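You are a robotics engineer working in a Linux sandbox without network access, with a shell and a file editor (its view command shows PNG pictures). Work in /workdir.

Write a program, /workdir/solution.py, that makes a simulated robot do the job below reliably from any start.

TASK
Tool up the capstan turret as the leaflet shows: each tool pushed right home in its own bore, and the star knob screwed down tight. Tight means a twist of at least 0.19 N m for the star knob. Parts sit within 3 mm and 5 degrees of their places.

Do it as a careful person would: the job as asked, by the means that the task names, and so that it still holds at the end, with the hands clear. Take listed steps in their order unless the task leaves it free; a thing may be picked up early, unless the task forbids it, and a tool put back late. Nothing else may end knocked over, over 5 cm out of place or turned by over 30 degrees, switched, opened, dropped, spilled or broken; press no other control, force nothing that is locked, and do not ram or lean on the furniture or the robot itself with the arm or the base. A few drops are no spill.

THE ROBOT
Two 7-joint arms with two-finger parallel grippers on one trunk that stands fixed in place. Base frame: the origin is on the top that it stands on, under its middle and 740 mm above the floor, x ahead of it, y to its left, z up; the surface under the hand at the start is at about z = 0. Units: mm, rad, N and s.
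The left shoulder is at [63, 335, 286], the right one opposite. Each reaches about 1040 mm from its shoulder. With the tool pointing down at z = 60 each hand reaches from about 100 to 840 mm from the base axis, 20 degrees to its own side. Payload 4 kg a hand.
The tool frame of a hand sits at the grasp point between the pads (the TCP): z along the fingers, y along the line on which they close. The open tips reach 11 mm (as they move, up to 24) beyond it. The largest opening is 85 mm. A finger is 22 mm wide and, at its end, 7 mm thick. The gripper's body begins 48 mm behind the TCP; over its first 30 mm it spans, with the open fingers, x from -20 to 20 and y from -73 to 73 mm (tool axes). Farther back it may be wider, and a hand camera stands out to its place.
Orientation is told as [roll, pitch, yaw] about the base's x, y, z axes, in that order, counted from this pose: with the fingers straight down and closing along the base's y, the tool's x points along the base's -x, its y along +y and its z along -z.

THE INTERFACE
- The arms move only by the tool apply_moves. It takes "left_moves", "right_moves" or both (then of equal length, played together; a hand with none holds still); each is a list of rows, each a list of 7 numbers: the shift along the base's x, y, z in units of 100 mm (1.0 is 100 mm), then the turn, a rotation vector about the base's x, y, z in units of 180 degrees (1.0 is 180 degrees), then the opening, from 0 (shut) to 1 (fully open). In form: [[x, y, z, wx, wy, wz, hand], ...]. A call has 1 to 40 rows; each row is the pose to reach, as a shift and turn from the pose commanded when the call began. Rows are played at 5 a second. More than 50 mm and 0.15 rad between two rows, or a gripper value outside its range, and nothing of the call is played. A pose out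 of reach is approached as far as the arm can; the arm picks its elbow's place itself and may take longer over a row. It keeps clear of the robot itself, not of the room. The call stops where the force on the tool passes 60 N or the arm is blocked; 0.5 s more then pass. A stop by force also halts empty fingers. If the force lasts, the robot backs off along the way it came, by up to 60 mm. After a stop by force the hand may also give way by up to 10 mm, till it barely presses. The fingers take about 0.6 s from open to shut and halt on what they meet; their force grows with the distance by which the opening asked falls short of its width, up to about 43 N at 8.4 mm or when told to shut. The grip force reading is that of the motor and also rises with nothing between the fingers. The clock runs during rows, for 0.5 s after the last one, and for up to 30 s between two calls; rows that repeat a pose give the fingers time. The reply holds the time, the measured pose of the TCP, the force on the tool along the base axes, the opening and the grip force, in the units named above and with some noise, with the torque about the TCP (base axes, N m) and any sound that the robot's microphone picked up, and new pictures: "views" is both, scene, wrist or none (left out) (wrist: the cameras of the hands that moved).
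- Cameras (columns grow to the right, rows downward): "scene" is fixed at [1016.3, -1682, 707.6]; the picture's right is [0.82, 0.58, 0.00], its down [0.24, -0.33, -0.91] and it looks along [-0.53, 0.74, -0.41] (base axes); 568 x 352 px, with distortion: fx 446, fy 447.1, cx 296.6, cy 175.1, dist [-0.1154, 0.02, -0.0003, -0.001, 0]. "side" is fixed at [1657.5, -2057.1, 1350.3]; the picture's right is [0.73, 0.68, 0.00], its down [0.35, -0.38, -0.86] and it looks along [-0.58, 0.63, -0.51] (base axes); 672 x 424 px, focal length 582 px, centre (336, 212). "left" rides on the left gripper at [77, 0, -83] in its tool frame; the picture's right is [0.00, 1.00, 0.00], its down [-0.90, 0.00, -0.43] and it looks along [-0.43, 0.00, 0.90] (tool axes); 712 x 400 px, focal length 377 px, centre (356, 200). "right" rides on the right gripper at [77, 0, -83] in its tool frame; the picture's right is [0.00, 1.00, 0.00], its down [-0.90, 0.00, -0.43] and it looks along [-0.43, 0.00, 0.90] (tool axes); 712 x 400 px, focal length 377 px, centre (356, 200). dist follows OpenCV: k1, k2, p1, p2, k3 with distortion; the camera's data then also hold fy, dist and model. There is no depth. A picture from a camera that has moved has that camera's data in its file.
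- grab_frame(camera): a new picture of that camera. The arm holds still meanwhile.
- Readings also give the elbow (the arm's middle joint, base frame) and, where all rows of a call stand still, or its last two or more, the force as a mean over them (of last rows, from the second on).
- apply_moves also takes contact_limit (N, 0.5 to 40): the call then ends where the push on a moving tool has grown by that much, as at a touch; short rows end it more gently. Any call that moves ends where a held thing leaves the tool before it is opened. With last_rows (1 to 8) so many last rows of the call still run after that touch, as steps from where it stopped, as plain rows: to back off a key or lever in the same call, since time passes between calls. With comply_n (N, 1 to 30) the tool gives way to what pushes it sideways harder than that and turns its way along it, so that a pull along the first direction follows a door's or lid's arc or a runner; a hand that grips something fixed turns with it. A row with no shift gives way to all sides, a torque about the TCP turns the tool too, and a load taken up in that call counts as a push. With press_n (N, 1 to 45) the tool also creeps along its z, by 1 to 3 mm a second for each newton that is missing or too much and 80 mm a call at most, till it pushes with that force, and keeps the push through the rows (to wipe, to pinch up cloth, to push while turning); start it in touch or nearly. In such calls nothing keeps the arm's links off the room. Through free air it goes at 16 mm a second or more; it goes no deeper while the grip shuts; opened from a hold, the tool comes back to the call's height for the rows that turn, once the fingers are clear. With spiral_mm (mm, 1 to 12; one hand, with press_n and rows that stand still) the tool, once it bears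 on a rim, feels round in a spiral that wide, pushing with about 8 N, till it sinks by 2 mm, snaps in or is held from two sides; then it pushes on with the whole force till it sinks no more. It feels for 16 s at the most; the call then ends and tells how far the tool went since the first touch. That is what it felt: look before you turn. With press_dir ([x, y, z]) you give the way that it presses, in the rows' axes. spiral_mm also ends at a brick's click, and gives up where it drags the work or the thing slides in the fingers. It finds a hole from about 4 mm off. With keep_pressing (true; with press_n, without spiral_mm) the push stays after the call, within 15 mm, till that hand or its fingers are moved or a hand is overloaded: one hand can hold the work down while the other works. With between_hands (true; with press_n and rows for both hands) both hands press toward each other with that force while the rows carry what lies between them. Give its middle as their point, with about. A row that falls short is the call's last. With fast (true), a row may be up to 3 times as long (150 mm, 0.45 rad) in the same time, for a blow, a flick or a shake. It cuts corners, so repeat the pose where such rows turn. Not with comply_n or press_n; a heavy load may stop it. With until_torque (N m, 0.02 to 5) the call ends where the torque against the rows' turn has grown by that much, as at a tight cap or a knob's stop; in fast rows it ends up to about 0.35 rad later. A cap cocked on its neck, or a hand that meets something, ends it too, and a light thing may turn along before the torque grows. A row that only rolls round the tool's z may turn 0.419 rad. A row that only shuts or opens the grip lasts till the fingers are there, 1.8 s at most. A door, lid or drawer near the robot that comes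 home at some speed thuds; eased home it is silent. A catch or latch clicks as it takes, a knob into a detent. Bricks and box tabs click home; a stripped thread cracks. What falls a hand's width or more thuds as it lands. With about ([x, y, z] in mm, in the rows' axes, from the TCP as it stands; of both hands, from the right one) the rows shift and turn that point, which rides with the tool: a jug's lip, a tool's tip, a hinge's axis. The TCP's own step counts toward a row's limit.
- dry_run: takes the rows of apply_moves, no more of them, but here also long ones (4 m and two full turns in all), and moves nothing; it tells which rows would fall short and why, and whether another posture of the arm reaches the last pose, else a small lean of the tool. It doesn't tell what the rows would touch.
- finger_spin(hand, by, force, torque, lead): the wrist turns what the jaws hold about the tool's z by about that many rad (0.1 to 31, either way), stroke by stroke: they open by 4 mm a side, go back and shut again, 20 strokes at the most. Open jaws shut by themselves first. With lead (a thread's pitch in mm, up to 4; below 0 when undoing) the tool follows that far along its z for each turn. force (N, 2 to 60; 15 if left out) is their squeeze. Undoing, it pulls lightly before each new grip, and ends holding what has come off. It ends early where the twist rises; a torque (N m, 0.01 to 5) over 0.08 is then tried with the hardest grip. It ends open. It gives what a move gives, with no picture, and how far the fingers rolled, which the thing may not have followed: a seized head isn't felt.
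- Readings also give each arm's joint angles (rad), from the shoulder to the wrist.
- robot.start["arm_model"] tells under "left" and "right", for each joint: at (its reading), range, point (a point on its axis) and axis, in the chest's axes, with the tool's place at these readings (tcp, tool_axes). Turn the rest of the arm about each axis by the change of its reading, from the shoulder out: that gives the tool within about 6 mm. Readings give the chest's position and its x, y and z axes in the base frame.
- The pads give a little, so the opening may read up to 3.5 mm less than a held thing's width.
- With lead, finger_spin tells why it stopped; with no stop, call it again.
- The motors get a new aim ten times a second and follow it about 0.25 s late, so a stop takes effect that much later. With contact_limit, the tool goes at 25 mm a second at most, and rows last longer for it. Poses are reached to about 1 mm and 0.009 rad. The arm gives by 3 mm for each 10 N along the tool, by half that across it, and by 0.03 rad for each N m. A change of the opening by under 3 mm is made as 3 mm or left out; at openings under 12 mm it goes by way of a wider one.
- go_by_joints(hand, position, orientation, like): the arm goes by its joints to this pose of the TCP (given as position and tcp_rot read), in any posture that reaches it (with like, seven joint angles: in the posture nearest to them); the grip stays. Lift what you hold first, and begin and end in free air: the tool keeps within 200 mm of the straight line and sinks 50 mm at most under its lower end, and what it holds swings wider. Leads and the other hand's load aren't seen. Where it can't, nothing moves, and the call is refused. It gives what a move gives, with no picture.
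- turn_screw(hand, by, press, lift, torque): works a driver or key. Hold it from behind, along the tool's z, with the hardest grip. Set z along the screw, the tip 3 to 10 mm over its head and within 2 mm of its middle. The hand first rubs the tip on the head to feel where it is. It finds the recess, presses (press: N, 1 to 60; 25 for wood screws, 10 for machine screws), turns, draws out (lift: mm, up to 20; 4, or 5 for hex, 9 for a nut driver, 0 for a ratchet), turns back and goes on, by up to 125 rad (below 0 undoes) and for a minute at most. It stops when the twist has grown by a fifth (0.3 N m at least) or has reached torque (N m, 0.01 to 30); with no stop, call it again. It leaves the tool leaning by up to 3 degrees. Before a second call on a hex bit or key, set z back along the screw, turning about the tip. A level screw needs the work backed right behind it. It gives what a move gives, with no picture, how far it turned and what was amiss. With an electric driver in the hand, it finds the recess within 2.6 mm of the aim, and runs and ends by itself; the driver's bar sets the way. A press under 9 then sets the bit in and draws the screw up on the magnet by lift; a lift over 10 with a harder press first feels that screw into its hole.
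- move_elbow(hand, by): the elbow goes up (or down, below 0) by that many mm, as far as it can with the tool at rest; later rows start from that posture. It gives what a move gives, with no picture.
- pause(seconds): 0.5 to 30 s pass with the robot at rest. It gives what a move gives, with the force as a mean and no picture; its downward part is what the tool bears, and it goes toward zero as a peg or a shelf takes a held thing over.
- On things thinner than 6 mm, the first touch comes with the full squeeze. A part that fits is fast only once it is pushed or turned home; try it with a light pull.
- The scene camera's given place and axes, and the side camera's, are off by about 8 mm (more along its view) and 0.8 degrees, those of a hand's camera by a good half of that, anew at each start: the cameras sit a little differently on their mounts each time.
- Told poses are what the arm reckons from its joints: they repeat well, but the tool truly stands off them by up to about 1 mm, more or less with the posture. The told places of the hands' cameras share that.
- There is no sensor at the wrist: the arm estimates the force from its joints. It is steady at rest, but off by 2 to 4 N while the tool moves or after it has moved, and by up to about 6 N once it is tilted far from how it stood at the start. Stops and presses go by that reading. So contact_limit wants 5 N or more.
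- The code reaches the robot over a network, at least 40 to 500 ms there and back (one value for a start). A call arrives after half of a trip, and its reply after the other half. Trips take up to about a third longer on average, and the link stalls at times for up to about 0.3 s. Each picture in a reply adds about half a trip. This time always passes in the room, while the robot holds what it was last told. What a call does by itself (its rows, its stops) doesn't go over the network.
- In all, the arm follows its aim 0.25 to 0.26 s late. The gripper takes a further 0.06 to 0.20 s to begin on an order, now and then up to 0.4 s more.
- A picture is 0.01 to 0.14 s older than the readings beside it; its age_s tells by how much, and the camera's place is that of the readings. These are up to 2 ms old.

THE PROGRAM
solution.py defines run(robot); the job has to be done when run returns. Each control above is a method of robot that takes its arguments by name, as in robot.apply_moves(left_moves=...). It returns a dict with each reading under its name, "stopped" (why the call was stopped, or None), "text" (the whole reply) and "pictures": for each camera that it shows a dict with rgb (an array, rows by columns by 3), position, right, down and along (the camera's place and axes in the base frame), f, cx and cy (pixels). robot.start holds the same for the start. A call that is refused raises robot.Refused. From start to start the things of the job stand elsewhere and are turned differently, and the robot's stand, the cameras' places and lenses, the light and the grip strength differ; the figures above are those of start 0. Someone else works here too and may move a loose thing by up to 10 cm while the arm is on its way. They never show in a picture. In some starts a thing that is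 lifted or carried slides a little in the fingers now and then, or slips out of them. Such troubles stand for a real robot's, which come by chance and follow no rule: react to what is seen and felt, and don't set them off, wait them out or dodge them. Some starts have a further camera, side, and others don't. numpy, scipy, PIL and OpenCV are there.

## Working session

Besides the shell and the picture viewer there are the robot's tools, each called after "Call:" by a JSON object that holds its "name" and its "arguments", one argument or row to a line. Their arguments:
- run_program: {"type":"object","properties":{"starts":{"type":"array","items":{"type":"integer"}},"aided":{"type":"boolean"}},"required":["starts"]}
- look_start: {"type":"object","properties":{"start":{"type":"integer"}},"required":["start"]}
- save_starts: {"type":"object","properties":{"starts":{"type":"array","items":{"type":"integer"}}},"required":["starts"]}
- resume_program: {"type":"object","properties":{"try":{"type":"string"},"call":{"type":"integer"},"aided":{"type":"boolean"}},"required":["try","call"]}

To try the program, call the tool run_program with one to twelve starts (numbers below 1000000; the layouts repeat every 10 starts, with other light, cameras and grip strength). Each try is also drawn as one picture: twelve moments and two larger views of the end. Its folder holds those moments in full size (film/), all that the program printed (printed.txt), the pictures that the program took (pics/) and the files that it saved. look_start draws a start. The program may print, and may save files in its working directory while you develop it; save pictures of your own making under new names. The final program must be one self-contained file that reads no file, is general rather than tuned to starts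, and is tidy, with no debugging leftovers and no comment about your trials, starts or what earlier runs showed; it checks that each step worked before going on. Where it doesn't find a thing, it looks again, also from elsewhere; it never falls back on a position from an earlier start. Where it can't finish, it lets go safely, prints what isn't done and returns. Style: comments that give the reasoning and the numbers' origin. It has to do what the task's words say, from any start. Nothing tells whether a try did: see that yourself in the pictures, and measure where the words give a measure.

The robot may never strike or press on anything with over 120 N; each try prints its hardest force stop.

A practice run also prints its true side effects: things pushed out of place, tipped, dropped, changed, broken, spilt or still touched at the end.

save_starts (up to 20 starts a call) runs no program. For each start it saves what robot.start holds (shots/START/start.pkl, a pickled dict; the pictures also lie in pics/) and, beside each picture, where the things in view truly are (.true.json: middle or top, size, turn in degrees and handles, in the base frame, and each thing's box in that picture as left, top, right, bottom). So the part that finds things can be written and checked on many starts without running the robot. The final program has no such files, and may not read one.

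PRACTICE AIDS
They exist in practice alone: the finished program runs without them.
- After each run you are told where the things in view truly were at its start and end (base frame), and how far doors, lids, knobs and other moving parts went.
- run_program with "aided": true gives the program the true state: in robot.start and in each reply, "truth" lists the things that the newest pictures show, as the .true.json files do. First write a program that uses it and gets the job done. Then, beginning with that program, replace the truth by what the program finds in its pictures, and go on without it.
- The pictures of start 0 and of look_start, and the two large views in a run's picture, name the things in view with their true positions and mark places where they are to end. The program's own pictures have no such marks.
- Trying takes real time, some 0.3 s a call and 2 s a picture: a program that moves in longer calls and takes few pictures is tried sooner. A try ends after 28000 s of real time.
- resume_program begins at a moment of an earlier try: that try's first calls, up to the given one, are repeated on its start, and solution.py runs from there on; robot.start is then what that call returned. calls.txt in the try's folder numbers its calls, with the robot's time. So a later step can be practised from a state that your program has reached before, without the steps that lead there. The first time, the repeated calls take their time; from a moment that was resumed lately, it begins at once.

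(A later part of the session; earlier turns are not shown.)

```bash
cd /workdir && ls && wc -l src/*.py && cat src/a_head.py src/b_kin.py src/c_world.py
```

```text
build.py
c1.py
cal1.py
cal2.py
dev_collect.py
dev_drop.py
dev_log.py
dev_pb.py
dev_x.py
dv.py
ed.py
ex1.py
ex2.py
ex3.py
ex4.py
ex5.py
ex6.py
lg.sh
lib0.py
m1.py
m2.py
mont.py
p1.py
p2.py
p3.py
p4.py
pics
pmont.py
q1.py
q2.py
q3.py
runs
shots
solution.py
src
start0
t_kin.py
tmp
truth0.py
v1.py
v2.py
v3.py
v4.py
v5.py
v6.py
v7.py
v8.py
vis0.py
   156 src/a_head.py
    87 src/b_kin.py
   134 src/c_world.py
   158 src/d_hand.py
   161 src/e_camera.py
   348 src/f_vision.py
   351 src/g_scout.py
   253 src/h_plan.py
   173 src/i_hands.py
   315 src/j_job.py
  2136 total
"""Tool up the capstan turret: six tools into their bores, then the star knob.

Units are mm, rad and N, in the robot's base frame unless said otherwise.
"""
from collections import namedtuple
from functools import cached_property

import cv2
import numpy as np
from scipy.ndimage import maximum_filter1d
from scipy.spatial.transform import Rotation

X, Y, Z = np.eye(3)

# ------------------------------------------------------------------ the parts
# All sizes are measured on the parts in close, calibrated pictures.

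TURRET, KNOB, BOARD, LEAFLET = "turret", "star knob", "board", "leaflet"

# The turret's frame: origin on the bench under the stud, x along the slide
# toward its brass plate.
HEX_FLAT, HEX_TOP = 50.0, 88.0  # half across the flats, and its height
HEX_EDGE = (49.7, 87.6)  # the same for the chamfered edge that shows in pictures
BORE_Z, STUD_R, STUD_TOP = 64.0, 6.0, 98.0
SLIDE = (-79.6, 129.2, 57.5, 25.0)  # from x, to x, half width, top
PLATE = (70.5, 125.9, 33.5, 29.5)
THREAD_PITCH = 2.0

# A tool is turned about one axis. s runs along it from the shoulder (the face
# that meets the turret) toward the working end; all have the same shank and,
# just behind the shoulder, a coloured band that stands a little proud.
SHANK_LENGTH, SHANK_R, BAND, BAND_PROUD = 28.0, 7.9, (3.0, 15.2), 0.4
Tool = namedtuple("Tool", "bore colour radius body nose")
# bore: its number on the turret, as the leaflet has it. body: where the plain
# cylinder ends. nose: the pieces beyond that, as (s from, r from, s to, r to).
KNURLER = "knurling head"
TOOLS = {
    "stock stop": Tool(1, "red", 12.7, 40, [(40, 5.6, 54, 5.6), (54, 8.9, 62, 8.9)]),
    "countersink": Tool(2, "yellow", 13.5, 34, [(34, 4.7, 42, 4.7), (44, 10.5, 58, 1)]),
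    "drill chuck": Tool(3, "blue", 16.5, 36, [(36, 15.7, 50, 6.7), (50, 2.7, 62, 1)]),
    "tap holder": Tool(4, "green", 14.5, 38, [(38, 9.3, 46, 9.3), (46, 3, 74, 3)]),
    KNURLER: Tool(5, "orange", 18.6, 31.7, []),
    "die holder": Tool(6, "white", 20.5, 30, [(30, 11.9, 34, 11.9)]),
}
# The knurler's two wheels sit at +-y of its frame; the leaflet shows them level.
WHEEL, WHEEL_OFFSET = (34.4, 7.0, 42.9, 7.0), 11.0

# The knob's frame: origin under its hub, z up, x through a hollow of the star.
KNOB_TOP, STAR_FOOT, HUB_R, STAR_FLATS = 26.0, 10.0, 12.0, 45.0
# The star's radius waves six times round. Its side bulges as half an ellipse
# (out, up) about its middle height; its flat top is a little smaller.
STAR_MEAN, STAR_WAVE, STAR_MIDDLE, STAR_SIDE, STAR_TOP_SHARE = 23.3, 1.7, 18.0, (3.7, 8.0), 0.88
STAR_R = STAR_MEAN + STAR_WAVE

BOARD_HALF, BOARD_TOP = (110.0, 140.0), 12.0
LEAFLET_HALF, LEAFLET_FOOT, LEAFLET_TOP, LEAFLET_LEAN = 210.0, 5.5, 265.0, 0.53


class Trouble(Exception):
    """A step did not work; the text says why."""


# ------------------------------------------------------------------- geometry

def unit(v):
    v = np.asarray(v, float)
    return v / np.linalg.norm(v, axis=-1, keepdims=True)


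def turn(vector):
    """Rotation matrices for rotation vectors of any leading shape."""
    vector = np.asarray(vector, float)
    flat = Rotation.from_rotvec(vector.reshape(-1, 3)).as_matrix()
    return flat.reshape(vector.shape[:-1] + (3, 3))


def about(axis, angle):
    """Rotation matrices about a unit axis, for angles of any shape."""
    k = np.cross(np.eye(3), axis)
    angle = np.asarray(angle, float)[..., None, None]
    return np.eye(3) + np.sin(angle) * k + (1 - np.cos(angle)) * (k @ k)


def heading(angle):
    """Level unit vectors at these angles from the x axis."""
    angle = np.asarray(angle, float)
    return np.stack([np.cos(angle), np.sin(angle), 0 * angle], -1)


def wrap(angle, period=2 * np.pi):
    return (angle + period / 2) % period - period / 2


def pose(position=(0, 0, 0), axes=np.eye(3)):
    """4 x 4 transforms from positions and axes (either may be a batch)."""
    position, axes = np.asarray(position, float), np.asarray(axes, float)
    shape = np.broadcast_shapes(position.shape[:-1], axes.shape[:-2])
    t = np.zeros(shape + (4, 4))
    t[..., :3, :3], t[..., :3, 3], t[..., 3, 3] = axes, position, 1
    return t


def inverse(t):
    back = np.swapaxes(t[..., :3, :3], -1, -2)
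    return pose(-(back @ t[..., :3, 3:])[..., 0], back)


def shifted(t, by):
    return pose(t[..., :3, 3] + by, t[..., :3, :3])


def nudged(t, by):
    """A frame shifted and turned a little along and about its own axes."""
    return t @ pose(by[:3], turn(by[3:]))


def grid(xs, ys, zs):
    return np.stack(np.meshgrid(xs, ys, zs), -1).reshape(-1, 3).astype(float)


def place(t, points):
    """Points (n x 3) given in the frames t, in the frame that t is given in."""
    return points @ np.swapaxes(t[..., :3, :3], -1, -2) + t[..., None, :3, 3]


def difference(a, b):
    """The shift and the rotation vector that lead from pose a to pose b."""
    spin = Rotation.from_matrix(b[:3, :3] @ a[:3, :3].T).as_rotvec()
    return b[:3, 3] - a[:3, 3], spin


def between(a, b, step, angle):
    """Poses on the straight way from a to b, no farther apart than given."""
    shift, spin = difference(a, b)
    n = int(max(np.linalg.norm(shift) / step, np.linalg.norm(spin) / angle)) + 1
    t = np.arange(1, n + 1)[:, None] / n
    return pose(a[:3, 3] + t * shift, turn(t * spin) @ a[:3, :3])


def through(way, step, angle):
    return np.concatenate([between(a, b, step, angle) for a, b in zip(way, way[1:])])


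def along(origin, axis):
    """The frame of a lying tool: x along its axis, y level."""
    side = unit(np.cross(Z, axis))
    return pose(origin, np.stack([unit(axis), side, np.cross(unit(axis), side)], -1))


def seat(turret, name):
    """The frame of this tool when it is home. The bores count clockwise, and
    bore 5 looks along the slide, toward the plate."""
    angle = (5 - TOOLS[name].bore) * np.pi / 3
    return turret @ pose(HEX_FLAT * heading(angle) + BORE_Z * Z, about(Z, angle))


# ----------------------------------------------------------------- kinematics

FINGERS_DOWN = np.diag([-1.0, 1.0, -1.0])  # the tool's axes at orientation zero
LENS = pose([77, 0, -83], np.stack([Y, -0.9023 * X - 0.4311 * Z, -0.4311 * X + 0.9023 * Z], -1))


class Kinematics:
    """One arm, from robot.start["arm_model"]: a ball shoulder, an elbow and a
    ball wrist, but for offsets of a few mm between the links."""

    SWIVELS = np.radians([0, -15, 15, -30, 30, -50, 50])  # 0: elbow straight up
    LIMIT_MARGIN = np.array([0.15, 0.15, 0.15, 0.04, 0.15, 0.08, 0.2])

    def __init__(self, model, chest):
        # Undo the readings: at all joints zero the arm stands straight up.
        t, points, axes = pose(chest), [], []
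        for point, axis, angle in zip(np.array(model["point"]), unit(model["axis"]), model["at"]):
            points.append(place(t, point[None])[0])
            axes.append(t[:3, :3] @ axis)
            back = about(axis, -angle)
            t = t @ pose(point - back @ point, back)
        tcp = t @ pose(model["tcp"], Rotation.from_matrix(np.transpose(model["tool_axes"])).as_matrix())
        side = unit(axes[1] * [1, 1, 0])
        self.axes = np.stack([np.cross(side, Z), side, Z], -1)
        self.signs = np.sign([a @ (side if i % 2 else Z) for i, a in enumerate(axes)])
        self.foot = points[0]
        self.links = np.diff(points + [tcp[:3, 3]], axis=0) @ self.axes
        self.tool = self.axes.T @ tcp[:3, :3]
        self.shoulder = np.array([*points[0][:2], points[1][2]])
        self.upper, self.fore, self.wrist = self.links[1:].reshape(3, 2, 3)[..., 2].sum(1)
        self.low, self.high = np.transpose(model["range"])

    def forward(self, q):
        """The tool's poses and the places of the seven joints."""
        axes, points = self.axes, [np.broadcast_to(self.foot, np.shape(q)[:-1] + (3,))]
        for i, angle in enumerate(np.moveaxis(q * self.signs, -1, 0)):
            axes = axes @ about(Y if i % 2 else Z, angle)
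            points.append(points[-1] + axes @ self.links[i])
        return pose(points[-1], axes @ self.tool), np.stack(points[:-1], -2)

    def _ideal(self, position, axes, swivel):
        """Closed-form angles of the arm without its offsets, and whether it reaches."""
        to_wrist = (position - self.wrist * axes[..., 2] - self.shoulder) @ self.axes
        reach, line = np.linalg.norm(to_wrist, axis=-1), unit(to_wrist)
        cos_elbow = (reach ** 2 - self.upper ** 2 - self.fore ** 2) / (2 * self.upper * self.fore)
        elbow = np.arccos(np.clip(cos_elbow, -1, 1))
        rise = np.arctan2(self.fore * np.sin(elbow), self.upper + self.fore * np.cos(elbow))[..., None]
        up = unit(Z - line * line[..., 2:])
        out = up * np.cos(swivel)[..., None] + np.cross(line, up) * np.sin(swivel)[..., None]
        upper, hinge = line * np.cos(rise) + out * np.sin(rise), np.cross(out, line)
        arm = np.stack([np.cross(hinge, upper), hinge, upper], -1)
        hand = np.swapaxes(arm @ about(Y, elbow), -1, -2) @ self.axes.T @ axes @ self.tool.T

        def euler(m):
            return [np.arctan2(m[..., 1, 2], m[..., 0, 2]), np.arccos(np.clip(m[..., 2, 2], -1, 1)),
                    np.arctan2(m[..., 2, 1], -m[..., 2, 0])]

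        angles = np.stack(euler(arm) + [elbow] + euler(hand), -1)
        # A ball joint has two solutions: take the one that twists its link least.
        for first, twist in ((0, 2), (4, 4)):
            other = angles[..., first:first + 3] * [1, -1, 1] + [np.pi, 0, np.pi]
            flip = np.abs(angles[..., twist, None]) > np.pi / 2
            angles[..., first:first + 3] = np.where(flip, wrap(other), angles[..., first:first + 3])
        return angles * self.signs, cos_elbow < 0.97  # not quite stretched

    def postures(self, poses):
        """For each pose and swivel: the joint angles, and a cost that grows
        toward the joints' ends and is infinite where the pose isn't reached."""
        wanted, axes = poses[..., None, :3, 3], poses[..., None, :3, :3]
        aim = wanted + np.zeros((len(self.SWIVELS), 3))
        for _ in range(3):  # aim off by what the offsets add
            q, reached = self._ideal(aim, axes, self.SWIVELS)
            miss = wanted - self.forward(q)[0][..., :3, 3]
            aim = aim + miss
        room = np.minimum(q - self.low, self.high - q) - self.LIMIT_MARGIN
        cost = (np.clip(1 - room / 0.35, 0, 1) ** 2).sum(-1) + self.SWIVELS ** 2
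        fine = reached & (room > 0).all(-1) & (np.linalg.norm(miss, axis=-1) < 6)
        return q, np.where(fine, cost, np.inf)

    def follow(self, paths):
        """As postures, for paths (..., steps, 4, 4) that are to be followed
        with one swivel and without a jump of any joint."""
        q, cost = self.postures(paths)
        jumps = (np.abs(np.diff(q, axis=-3)) > 1.3).any((-1, -3))
        return np.swapaxes(q, -2, -3), np.where(jumps, np.inf, cost.max(-2))


# ------------------------------------------------------------------ obstacles
# What stands still is made of boxes and rods, what moves of balls (x, y, z, r).

class Box:
    def __init__(self, frame, low, high):
        self.frame = frame @ pose((np.array(low) + high) / 2)
        self.half = (np.array(high, float) - low) / 2
        self.centre = self.frame[:3, 3]
        self.tall = self.centre[2] + np.abs(self.frame[2, :3]) @ self.half > 200

    def distance(self, points):
        d = np.abs((points - self.centre) @ self.frame[:3, :3]) - self.half
        return np.linalg.norm(np.maximum(d, 0), axis=-1) + np.minimum(d.max(-1), 0)


class Rod:
    def __init__(self, a, b, radius):
        self.centre, self.axis = np.add(a, b) / 2, unit(np.subtract(b, a))
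        self.half, self.radius = np.linalg.norm(np.subtract(b, a)) / 2, radius
        self.tall = max(a[2], b[2]) > 200

    def distance(self, points):
        v = points - self.centre
        s = v @ self.axis
        off = np.sqrt(np.maximum((v * v).sum(-1) - s * s, 0)) - self.radius
        end = np.abs(s) - self.half
        return np.hypot(np.maximum(off, 0), np.maximum(end, 0)) + np.minimum(np.maximum(off, end), 0)


def clearance(solids, frames, balls, enough=40.0):
    """For each frame, the least gap between the balls that ride with it and
    the solids. Gaps beyond `enough` aren't told apart."""
    points = place(frames, balls[:, :3])
    flat = points.reshape(-1, *points.shape[-2:])
    middle = flat.mean(1)
    extent = (np.linalg.norm(flat[0] - middle[0], axis=1) + balls[:, 3]).max()
    gap = np.full(len(flat), enough)
    for solid in solids:
        near = solid.distance(middle) < extent + enough
        if near.any():
            gap[near] = np.minimum(gap[near], (solid.distance(flat[near]) - balls[:, 3]).min(-1))
    return gap.reshape(points.shape[:-2])


def finger_tip(width):
    """How far the tips reach beyond the TCP: 11 mm open and 24 mm shut, on the
    arc of the fingers' 57 mm links."""
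    return 24 - 0.93 * (57 - np.sqrt(57 ** 2 - (width / 2 - 5) ** 2))


def hand_balls(width):
    """The hand at this opening, in its tool frame, as measured in pictures
    that the other hand took of it."""
    tip, balls = finger_tip(width), []
    for side in (-1, 1):
        # The pads are 22 x 38 mm and 7 mm thick; 8 mm up, their backs begin.
        for back, thick in ((1, 7), (5, 7), (10, 13), (17, 13), (24, 14), (31, 14), (38, 15)):
            balls += [(x, side * (width / 2 + y), tip - back, 1)
                      for x in (-10, -5, 0, 5, 10) for y in (1, thick - 1)]
        knuckle = np.array([width / 2 + 21, tip - 48])
        elbow = np.array([56 + 0.1 * width, -66 - 0.22 * width])
        for y, z in [*np.linspace(knuckle, elbow, 4), (width / 2 + 6, tip - 52)]:
            balls += [(x, side * y, z, 10) for x in (-8, 8)]
        balls += [(0, side * 22, -72, 22), (79, side * 9, -100, 20), (62, side * 25, -152, 24)]
    balls += [(0, 0, z, 40) for z in (-125, -160, -200, -240)]
    balls += [(-43, 0, -96, 20), (-43, 0, -112, 20), (52, 0, -117, 12)]
    return np.array(balls, float)


def profile(name):
    """All pieces of a tool as (s from, r from, s to, r to)."""
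    tool = TOOLS[name]
    wheels = [(32, 18, 46, 18)] if name == KNURLER else []
    return [(-SHANK_LENGTH, SHANK_R, 0, SHANK_R), (0, tool.radius, tool.body, tool.radius),
            *tool.nose, *wheels]


def middle(name, frame):
    return place(frame, (9 * X if name in TOOLS else STAR_MIDDLE * Z)[None])[0]


def part_solids(name, frame):
    if name == KNOB:
        return [Rod(*place(frame, np.outer(z, Z)), r)
                for z, r in (((0, STAR_FOOT), HUB_R), ((STAR_FOOT, KNOB_TOP), STAR_R))]
    return [Rod(*place(frame, np.outer((s0, s1), X)), max(r0, r1)) for s0, r0, s1, r1 in profile(name)]


def part_balls(name):
    """A carried part in its own frame: rings of points round its pieces."""
    ring = heading(np.arange(12) * np.pi / 6)
    if name == KNOB:
        points = [ring * r + z * Z for z, r in ((0, HUB_R), (STAR_FOOT, STAR_R), (KNOB_TOP, STAR_R))]
    else:
        points = [np.roll(ring, 1, axis=1) * r + s * X for s0, r0, s1, r1 in profile(name)
                  for s, r in np.linspace((s0, r0), (s1, r1), 3)]
    return np.pad(np.vstack(points), ((0, 0), (0, 1)))


def carried(balls, frame):
    """Balls of a part that sits at this frame in the hand, in the tool frame."""
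    return np.column_stack([place(frame, balls[:, :3]), balls[:, 3]])


def turret_solids(turret):
    corner = HEX_FLAT * np.tan(np.pi / 6)
    solids = [Box(turret @ pose(axes=about(Z, k * np.pi / 3)),
                  (-HEX_FLAT, -corner, 0), (HEX_FLAT, corner, HEX_TOP)) for k in range(3)]
    solids += [Box(turret, (x0, -half, 0), (x1, half, top)) for x0, x1, half, top in (SLIDE, PLATE)]
    return solids + [Rod(*place(turret, np.outer((HEX_TOP, STUD_TOP), Z)), STUD_R)]


def leaflet_solid(leaflet):
    """The leaflet's frame is at the middle of its foot, x toward the reader."""
    slant = LEAFLET_TOP / np.cos(LEAFLET_LEAN)
    return Box(leaflet @ pose(LEAFLET_FOOT * Z, about(Y, -LEAFLET_LEAN)),
               (-150, -LEAFLET_HALF, -50), (0, LEAFLET_HALF, slant))


BENCH = Box(pose(), (-2000, -2000, -500), (2000, 2000, 0))
# The robot's own camera mast, and all behind it that no link needs to go into.
TRUNK = [Rod((0, 0, 0), (0, 0, 75), 50), Box(pose(), (-115, -30, 70), (80, 30, 110)),
         Rod((-25, 0, 150), (-170, 0, 1000), 55), Box(pose(), (-600, -2000, 0), (-230, 2000, 2000))]
LINK_R = 48.0


def arm_balls(joints):
    """Balls along upper arm and forearm, from the places of the joints."""
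    t = np.linspace(0, 1, 7)[:, None]
    links = [joints[..., a, None, :] * (1 - t) + joints[..., b, None, :] * t
             for a, b in ((2, 3), (3, 5), (5, 6))]
    return np.concatenate(links, -2)
```

```bash
cd /workdir && cat src/d_hand.py src/e_camera.py
```

```text
# --------------------------------------------------------------------- motion

OPEN = 85.0


class Arm:
    """One arm with its hand: what it was told, what it reads, and its moves."""

    def __init__(self, robot, side):
        self.robot, self.side, self.reply = robot, side, robot.start
        self.model = Kinematics(robot.start["arm_model"][side], robot.start["chest position"])
        self.column = Rod(self.model.shoulder * [1, 1, 0], self.model.shoulder + 50 * Z, LINK_R)
        self.aim, self.opening = self.pose, min(self.width, OPEN)
        self.barred = []  # poses that have turned out not to be usable

    def reading(self, name):
        return np.array(self.reply[f"{self.side}_{name}"], float)

    @property
    def pose(self):
        spin = Rotation.from_euler("xyz", self.reading("tcp_rot")).as_matrix()
        return pose(self.reading("position"), spin @ FINGERS_DOWN)

    @property
    def joints(self):
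        return self.reading("joint angles")

    @property
    def width(self):
        return float(self.reading("grip_width"))

    def solids(self):
        """This arm as an obstacle to the other one."""
        tcp, joints = self.model.forward(self.joints)
        tip = place(tcp, 24 * Z[None])[0]
        return [self.column, Rod(joints[1], joints[3], LINK_R), Rod(joints[3], joints[5], LINK_R),
                Rod(joints[5], tip, 100)]

    def rows(self, poses):
        rows = []
        for t in poses:
            shift, spin = difference(self.aim, t)
            rows.append([*(shift / 100).tolist(), *(spin / np.pi).tolist(), float(self.opening / OPEN)])
        return rows

    def call(self, control, **arguments):
        """Use a control after which the arm's own command is not known."""
        self.reply = getattr(self.robot, control)(**arguments)
        self.aim = self.pose
        return self.reply

    def reaches(self, path):
        return "would fall short" not in self.robot.dry_run(**{self.side + "_moves": self.rows(path)})["text"]

    def move(self, way, step=25.0, rest=0, **options):
        """Go straight to a pose or through several, `step` mm to a row, and
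        stay `rest` rows. Returns why the arm stopped early, if it did."""
        way = [self.aim, *np.reshape(way, (-1, 4, 4))]
        poses = [*through(way, step, min(0.12, step / 100)), *way[-1:] * rest]
        for first in range(0, len(poses), 40):
            part = poses[first:first + 40]
            self.call("apply_moves", **{self.side + "_moves": self.rows(part)}, **options)
            if self.reply["stopped"] or "press_n" in options:
                return self.reply["stopped"]
            self.aim = part[-1]
        return None

    def reach(self, goal, step=25.0):
        """A move through free air that has to arrive."""
        for _ in range(2):  # the command may be some mm off the reading after a touch
            stopped = self.move(goal, step)
            shift, spin = difference(self.pose, goal)
            if stopped:
                break
            if np.linalg.norm(shift) < 2.5 and np.linalg.norm(spin) < 0.03:
                return
            self.aim = self.pose
        raise Trouble(f"the hand did not get where it should ({stopped or 'out of reach'})")

    def settle(self, goal):
        """Reach a pose, then take out what the readings show to be left."""
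        for _ in range(3):
            self.reach(goal)
            self.aim = self.pose
            shift, spin = difference(self.aim, goal)
            if np.linalg.norm(shift) < 0.3 and np.linalg.norm(spin) < 0.003:
                break

    def grip(self, opening):
        self.opening = float(np.clip(opening, 0, OPEN))
        self.move(self.aim)

    def _gap(self, a, b, solids, balls):
        """The least gap along the straight way between two postures."""
        q = np.linspace(a, b, int(np.abs(b - a).max() / 0.06) + 2)
        tcp, joints = self.model.forward(q)
        links = min(solid.distance(arm_balls(joints)).min() for solid in solids) - LINK_R
        return min(links, clearance(solids + [self.column], tcp, balls).min())

    def route(self, goal, solids, balls):
        """Postures that lead to the goal, straight if that is clear, else over
        postures in the free space before the shoulder."""
        start = self.joints
        # The ends themselves may lie closer to things than the way should.
        need = min(25.0, *(self._gap(q, q, solids, balls) - 6 for q in (start, goal)))
        if self._gap(start, goal, solids, balls) >= need:
            return [goal]
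        for share in (0.35, 0.7, 1.0):
            # Joints 2 to 6 of a hand that hangs 400 mm out and 330 mm up.
            raised = np.array([0, 0.27, 0, 1.5, 0, 1.37, 0]) * self.model.signs
            blend = np.array([0, 1, 1, 1, 1, 1, 0]) * share
            a, b = (q + blend * (raised - q) for q in (start, goal))
            for way in ([(a + b) / 2], [a, b]):
                way = [start, *way, goal]
                if all(self._gap(p, q, solids, balls) >= need for p, q in zip(way, way[1:])):
                    return way[1:]
        return None

    def travel(self, posture, goal, solids, balls):
        """Go to the pose `goal` in this posture, in short legs that keep the arm
        close to the way that was checked. False where there is no way."""
        route, way = self.route(posture, solids, balls), [self.joints]
        for q in route or []:
            legs = int(np.abs((q - way[-1]) / [0.8, 0.5, 0.8, 0.8, 1.0, 1.0, 3.2]).max()) + 1
            way += list(np.linspace(way[-1], q, legs + 1)[1:])
        for q in way[1:]:
            t = goal if q is way[-1] else self.model.forward(q)[0]
            angles = Rotation.from_matrix(t[:3, :3] @ FINGERS_DOWN).as_euler("xyz")
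            try:
                self.call("go_by_joints", hand=self.side, position=t[:3, 3].tolist(),
                          orientation=angles.tolist(), like=q.tolist())
            except self.robot.Refused:  # the robot is warier of itself than this model
                return False
            if self.reply["stopped"]:
                raise Trouble(f"the arm stopped on its way ({self.reply['stopped']})")
        return route is not None

    def rate(self, paths, solids, balls, need):
        """For paths of poses (n, steps, 4, 4): a cost, infinite where the arm
        can't follow or comes within `need` mm of a solid, and the first posture."""
        q, cost = self.model.follow(paths)
        for barred in self.barred:
            shift, axes = np.moveaxis(paths[:, 0, :3, 3] - barred[:3, 3], -1, 0), paths[:, 0, :3, :3]
            cost[(np.linalg.norm(shift, axis=0) < 25) & (np.linalg.norm(axes - barred[:3, :3], axis=(1, 2)) < 0.2)] = np.inf
        tall = [solid for solid in solids if solid.tall]
        some = np.flatnonzero(np.isfinite(cost).any(1))
        if len(some):
            gap = clearance(solids + [self.column], paths[some], balls).min(1)
            cost[some] += np.where(gap >= need, 12 / (np.maximum(gap, need) + 4), np.inf)[:, None]
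        fine = np.isfinite(cost)
        if fine.any():
            links = arm_balls(self.model.forward(q[fine][:, [0, -1]])[1])
            gap = np.min([solid.distance(links).min((-1, -2)) for solid in tall], 0) - LINK_R
            cost[fine] += np.where(gap > 10, 12 / np.maximum(gap, 10), np.inf)
        best = np.arange(len(cost)), cost.argmin(1)
        return cost[best], q[best][:, 0]


# ------------------------------------------------------------------- pictures

class Camera:
    """The hand's camera. It sits some mm off its told place, anew at each
    start; `mount` is that shift and turn, in the camera's own axes."""

    def __init__(self, data):
        self.f, self.centre = data["f"], np.array([data["cx"], data["cy"]]) - 0.5
        self.size = np.array(data["rgb"].shape[1::-1])
        self.mount = np.zeros(6)
        self.cast = self.level = None  # the bench's hue and brightness, as last seen

    def pixels(self, local):
        return local[..., :2] / np.maximum(local[..., 2:], 1) * self.f + self.centre

    def shows(self, pixels, border=4):
        """Inside the picture, and not where the open fingers reach into its lowest part."""
        u, v = np.moveaxis(pixels / self.size, -1, 0)
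        inside = ((pixels > border) & (pixels < self.size - border)).all(-1)
        return inside & ((v < 0.63) | (np.abs(u - 0.5) < 0.1))


def soft(x):
    return 0.5 + 0.5 * np.tanh(x)


# Hues as (log red/green, log blue/green), counted from the bench's hue, which takes
# out the colour cast. Each lies along a line, from where it shines to where it
# is deepest, and has a spread about that.
HUES = {"bench": ((0, 0), (0, -0.02), 0.05), "grey": ((0.16, 0.03), (0.13, 0.09), 0.06),
        "wood": ((0.31, -0.16), (0.36, -0.24), 0.07), "red": ((0.9, 0.08), (1.3, -0.03), 0.16),
        "yellow": ((0.26, -0.7), (0.36, -1.4), 0.13), "blue": ((-0.13, 0.55), (-0.35, 0.7), 0.15),
        "green": ((-0.42, -0.3), (-0.73, -0.48), 0.12), "orange": ((0.63, -0.35), (0.86, -0.95), 0.11)}


def odds_of(hues, first, last, spread):
    hues, line = hues - np.float32(first), np.float32(last) - np.float32(first)
    off = hues - np.clip(hues @ line / (line @ line), 0, 1)[..., None] * line
    return 1 / (1 + (off ** 2).sum(-1) / spread ** 2) ** 3


class Picture:
    def __init__(self, data, camera, screens):
        self.camera, self.rgb = camera, data["rgb"]
        self.told = pose(data["position"], turn(Rotation.from_matrix(
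            np.transpose([data["right"], data["down"], data["along"]])).as_rotvec()))
        rgb = cv2.GaussianBlur(self.rgb.astype(np.float32), (0, 0), 0.9)
        log = np.log(rgb + 12)  # the offset keeps the grain of black things from showing as hue
        hue, bright = log[..., [0, 2]] - log[..., 1:2], rgb.mean(-1)
        if camera.cast is None:  # the bench is the greenest large thing in an overview
            camera.cast = np.median(hue[hue[..., 0] < np.percentile(hue[..., 0], 15)], axis=0)
        for _ in range(2):
            bench = np.linalg.norm(hue - camera.cast, axis=-1) < 0.07
            if bench.mean() > 0.04 or camera.level is None:
                camera.cast, camera.level = np.median(hue[bench], axis=0), np.median(bright[bench])
        odds = {name: odds_of(hue - camera.cast, *line) for name, line in HUES.items()}
        total, bright = sum(odds.values()), bright / camera.level
        kinds = {name: value / total for name, value in odds.items()}
        grey = np.maximum(kinds["grey"], soft((0.35 - bright) / 0.08))  # black has no hue
        kinds |= {"grey": grey, "plain": kinds["grey"] + kinds["wood"],
                  "ground": np.minimum(kinds["bench"] + kinds["wood"], 1 - grey),
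                  "wood": kinds["wood"] * soft((bright - 0.85) / 0.15),
                  "white": grey * soft((bright - 1.15) / 0.2),
                  "light": grey * soft((bright - 0.7) / 0.2),
                  "dark": grey * soft((1.0 - bright) / 0.25)}
        self.kinds = {name: np.uint8(255 * value) for name, value in kinds.items()}
        # For edges, hue counts double: steel on the bench hardly differs in brightness.
        self.tone = (2 * rgb - rgb.mean(-1, keepdims=True)) / np.float32(camera.level)
        self.open = np.ones(camera.size[::-1] // 8 + 1, bool)
        self.screen(screens)

    def screen(self, solids):
        """Leave out, in blocks of 8 pixels, where these tall things hide the bench."""
        v, u = np.indices(self.open.shape) * 8 + 3.5
        rays = np.dstack([(np.dstack([u, v]) - self.camera.centre) / self.camera.f, u * 0 + 1])
        frame = self.frame()
        rays = rays @ frame[:3, :3].T
        ground = frame[:3, 3] + rays * frame[2, 3] / np.maximum(-rays[..., 2:], 0.1)
        self.open &= in_sight(frame[:3, 3], ground, solids, np.arange(10, 500, 30))

    def shows(self, pixels):
        u, v = np.moveaxis(np.clip(pixels, 0, self.camera.size - 1).astype(int), -1, 0)
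        return self.camera.shows(pixels) & self.open[v // 8, u // 8]

    def frame(self, mount=None):
        return nudged(self.told, self.camera.mount if mount is None else mount)

    def pixels(self, points, mount=None):
        frame = self.frame(mount)
        return self.camera.pixels((points - frame[:3, 3]) @ frame[:3, :3])

    def sample(self, kind, points):
        """How much each point looks like this kind of surface, and whether it is in view."""
        pixels = self.pixels(points)
        u, v = np.moveaxis(np.clip(np.rint(pixels), 0, self.camera.size - 1).astype(int), -1, 0)
        return self.kinds[kind][v, u] / np.float32(255), self.shows(pixels)

    @cached_property
    def edge_maps(self):
        """For 12 directions of the normal, how clear an edge lies near each pixel (0 to 255)."""
        across, down = (cv2.Sobel(self.tone, cv2.CV_32F, *order, scale=1 / 8) for order in ((1, 0), (0, 1)))
        xx, xy, yy = ((a * b).sum(-1) for a, b in ((across, across), (across, down), (down, down)))
        faint, maps = (0.06 * (np.linalg.norm(self.tone, axis=-1) + 0.5)) ** 2, []
        for c, s, _ in heading(np.arange(12) * np.pi / 12).astype(np.float32):
            square = np.maximum(c * c * xx + 2 * c * s * xy + s * s * yy, 0)
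            square = np.maximum(4 * square - 3 * (xx + yy), 0)  # nothing beyond 30 degrees off
            maps.append(np.uint8(255 * cv2.GaussianBlur(square / (square + faint), (0, 0), 1.0)))
        return np.stack(maps)

    def edginess(self, pixels, normals):
        u, v = np.moveaxis(np.clip(np.rint(pixels), 0, self.camera.size - 1).astype(int), -1, 0)
        direction = np.rint(np.arctan2(normals[:, 1], normals[:, 0]) * 12 / np.pi).astype(int) % 12
        return self.edge_maps[direction, v, u] / 255

    def edges(self, pixels, normals, reach):
        """How far along each normal the likeliest edge lies, and how clear it is (0 to 1)."""
        t = np.arange(-reach - 1.5, reach + 1.6, 0.25)
        line = 0
        for aside in (-1.5, 0, 1.5):  # three lines side by side, against the grain
            at = np.float32((pixels + aside * normals[:, ::-1] * [1, -1])[:, None]
                            + t[:, None] * normals[:, None])
            line = line + cv2.remap(self.tone, at[..., 0], at[..., 1], cv2.INTER_CUBIC,
                                    borderMode=cv2.BORDER_REPLICATE) / 3
        slope = np.linalg.norm(line[:, 4:] - line[:, :-4], axis=-1)
        before, at, after, t = slope[:, :-4], slope[:, 2:-2], slope[:, 4:], t[4:-4]
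        clear = at ** 2 / (at ** 2 + (0.06 * (np.linalg.norm(line[:, 4:-4], axis=-1) + 0.5)) ** 2)
        clear *= (at >= slope[:, 1:-3]) & (at >= slope[:, 3:-1])
        best = np.arange(len(at)), np.argmax(clear * at ** 0.3 * np.exp(-0.5 * (t / reach) ** 2), 1)
        peak = (before - after)[best] / np.minimum((before - 2 * at + after)[best], -1e-6)
        return t[best[1]] + np.clip(peak, -1, 1) / 4, clear[best]


def in_sight(eyes, points, solids, steps=(25, 45, 70, 100, 140, 180, 230, 280)):
    """Whether the lines from the points to the eyes pass all the solids."""
    way = eyes - points
    length = np.linalg.norm(way, axis=-1, keepdims=True)
    free = np.ones(way.shape[:-1], bool)
    for step in steps:
        on_line = points + way * np.minimum(step / length, 1)
        for solid in solids:
            free &= solid.distance(on_line) > -0.1
    return free


def vantages(camera, target, distance):
    """Hand poses that have the target well in the picture, from all sides."""
    ring = heading(np.arange(8) * np.pi / 4)
    sides = unit(np.vstack([Z, Z + 0.27 * ring, Z + 0.58 * ring, Z + ring]))
    leans = turn(0.35 * np.array([0 * X, X, -X, Y, -Y]))
    axes = (about(Z, np.arange(12) * np.pi / 6)[:, None] @ FINGERS_DOWN @ leans).reshape(-1, 3, 3)
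    hands = pose(target + distance * sides[:, None] - axes @ LENS[:3, 3], axes).reshape(-1, 4, 4)
    u, v = (camera.pixels(place(inverse(hands @ LENS), target[None])[:, 0]) / camera.size).T
    return hands[(np.abs(u - 0.5) < 0.3) & (np.abs(v - 0.36) < 0.11)]


def lookouts():
    """Hand poses for an overview, higher than the leaflet."""
    spots = grid([200, 330, 460], np.arange(-950, 1, 135), 330)[:, None]
    return pose(spots, about(Z, np.arange(8) * np.pi / 4) @ FINGERS_DOWN).reshape(-1, 4, 4)
```

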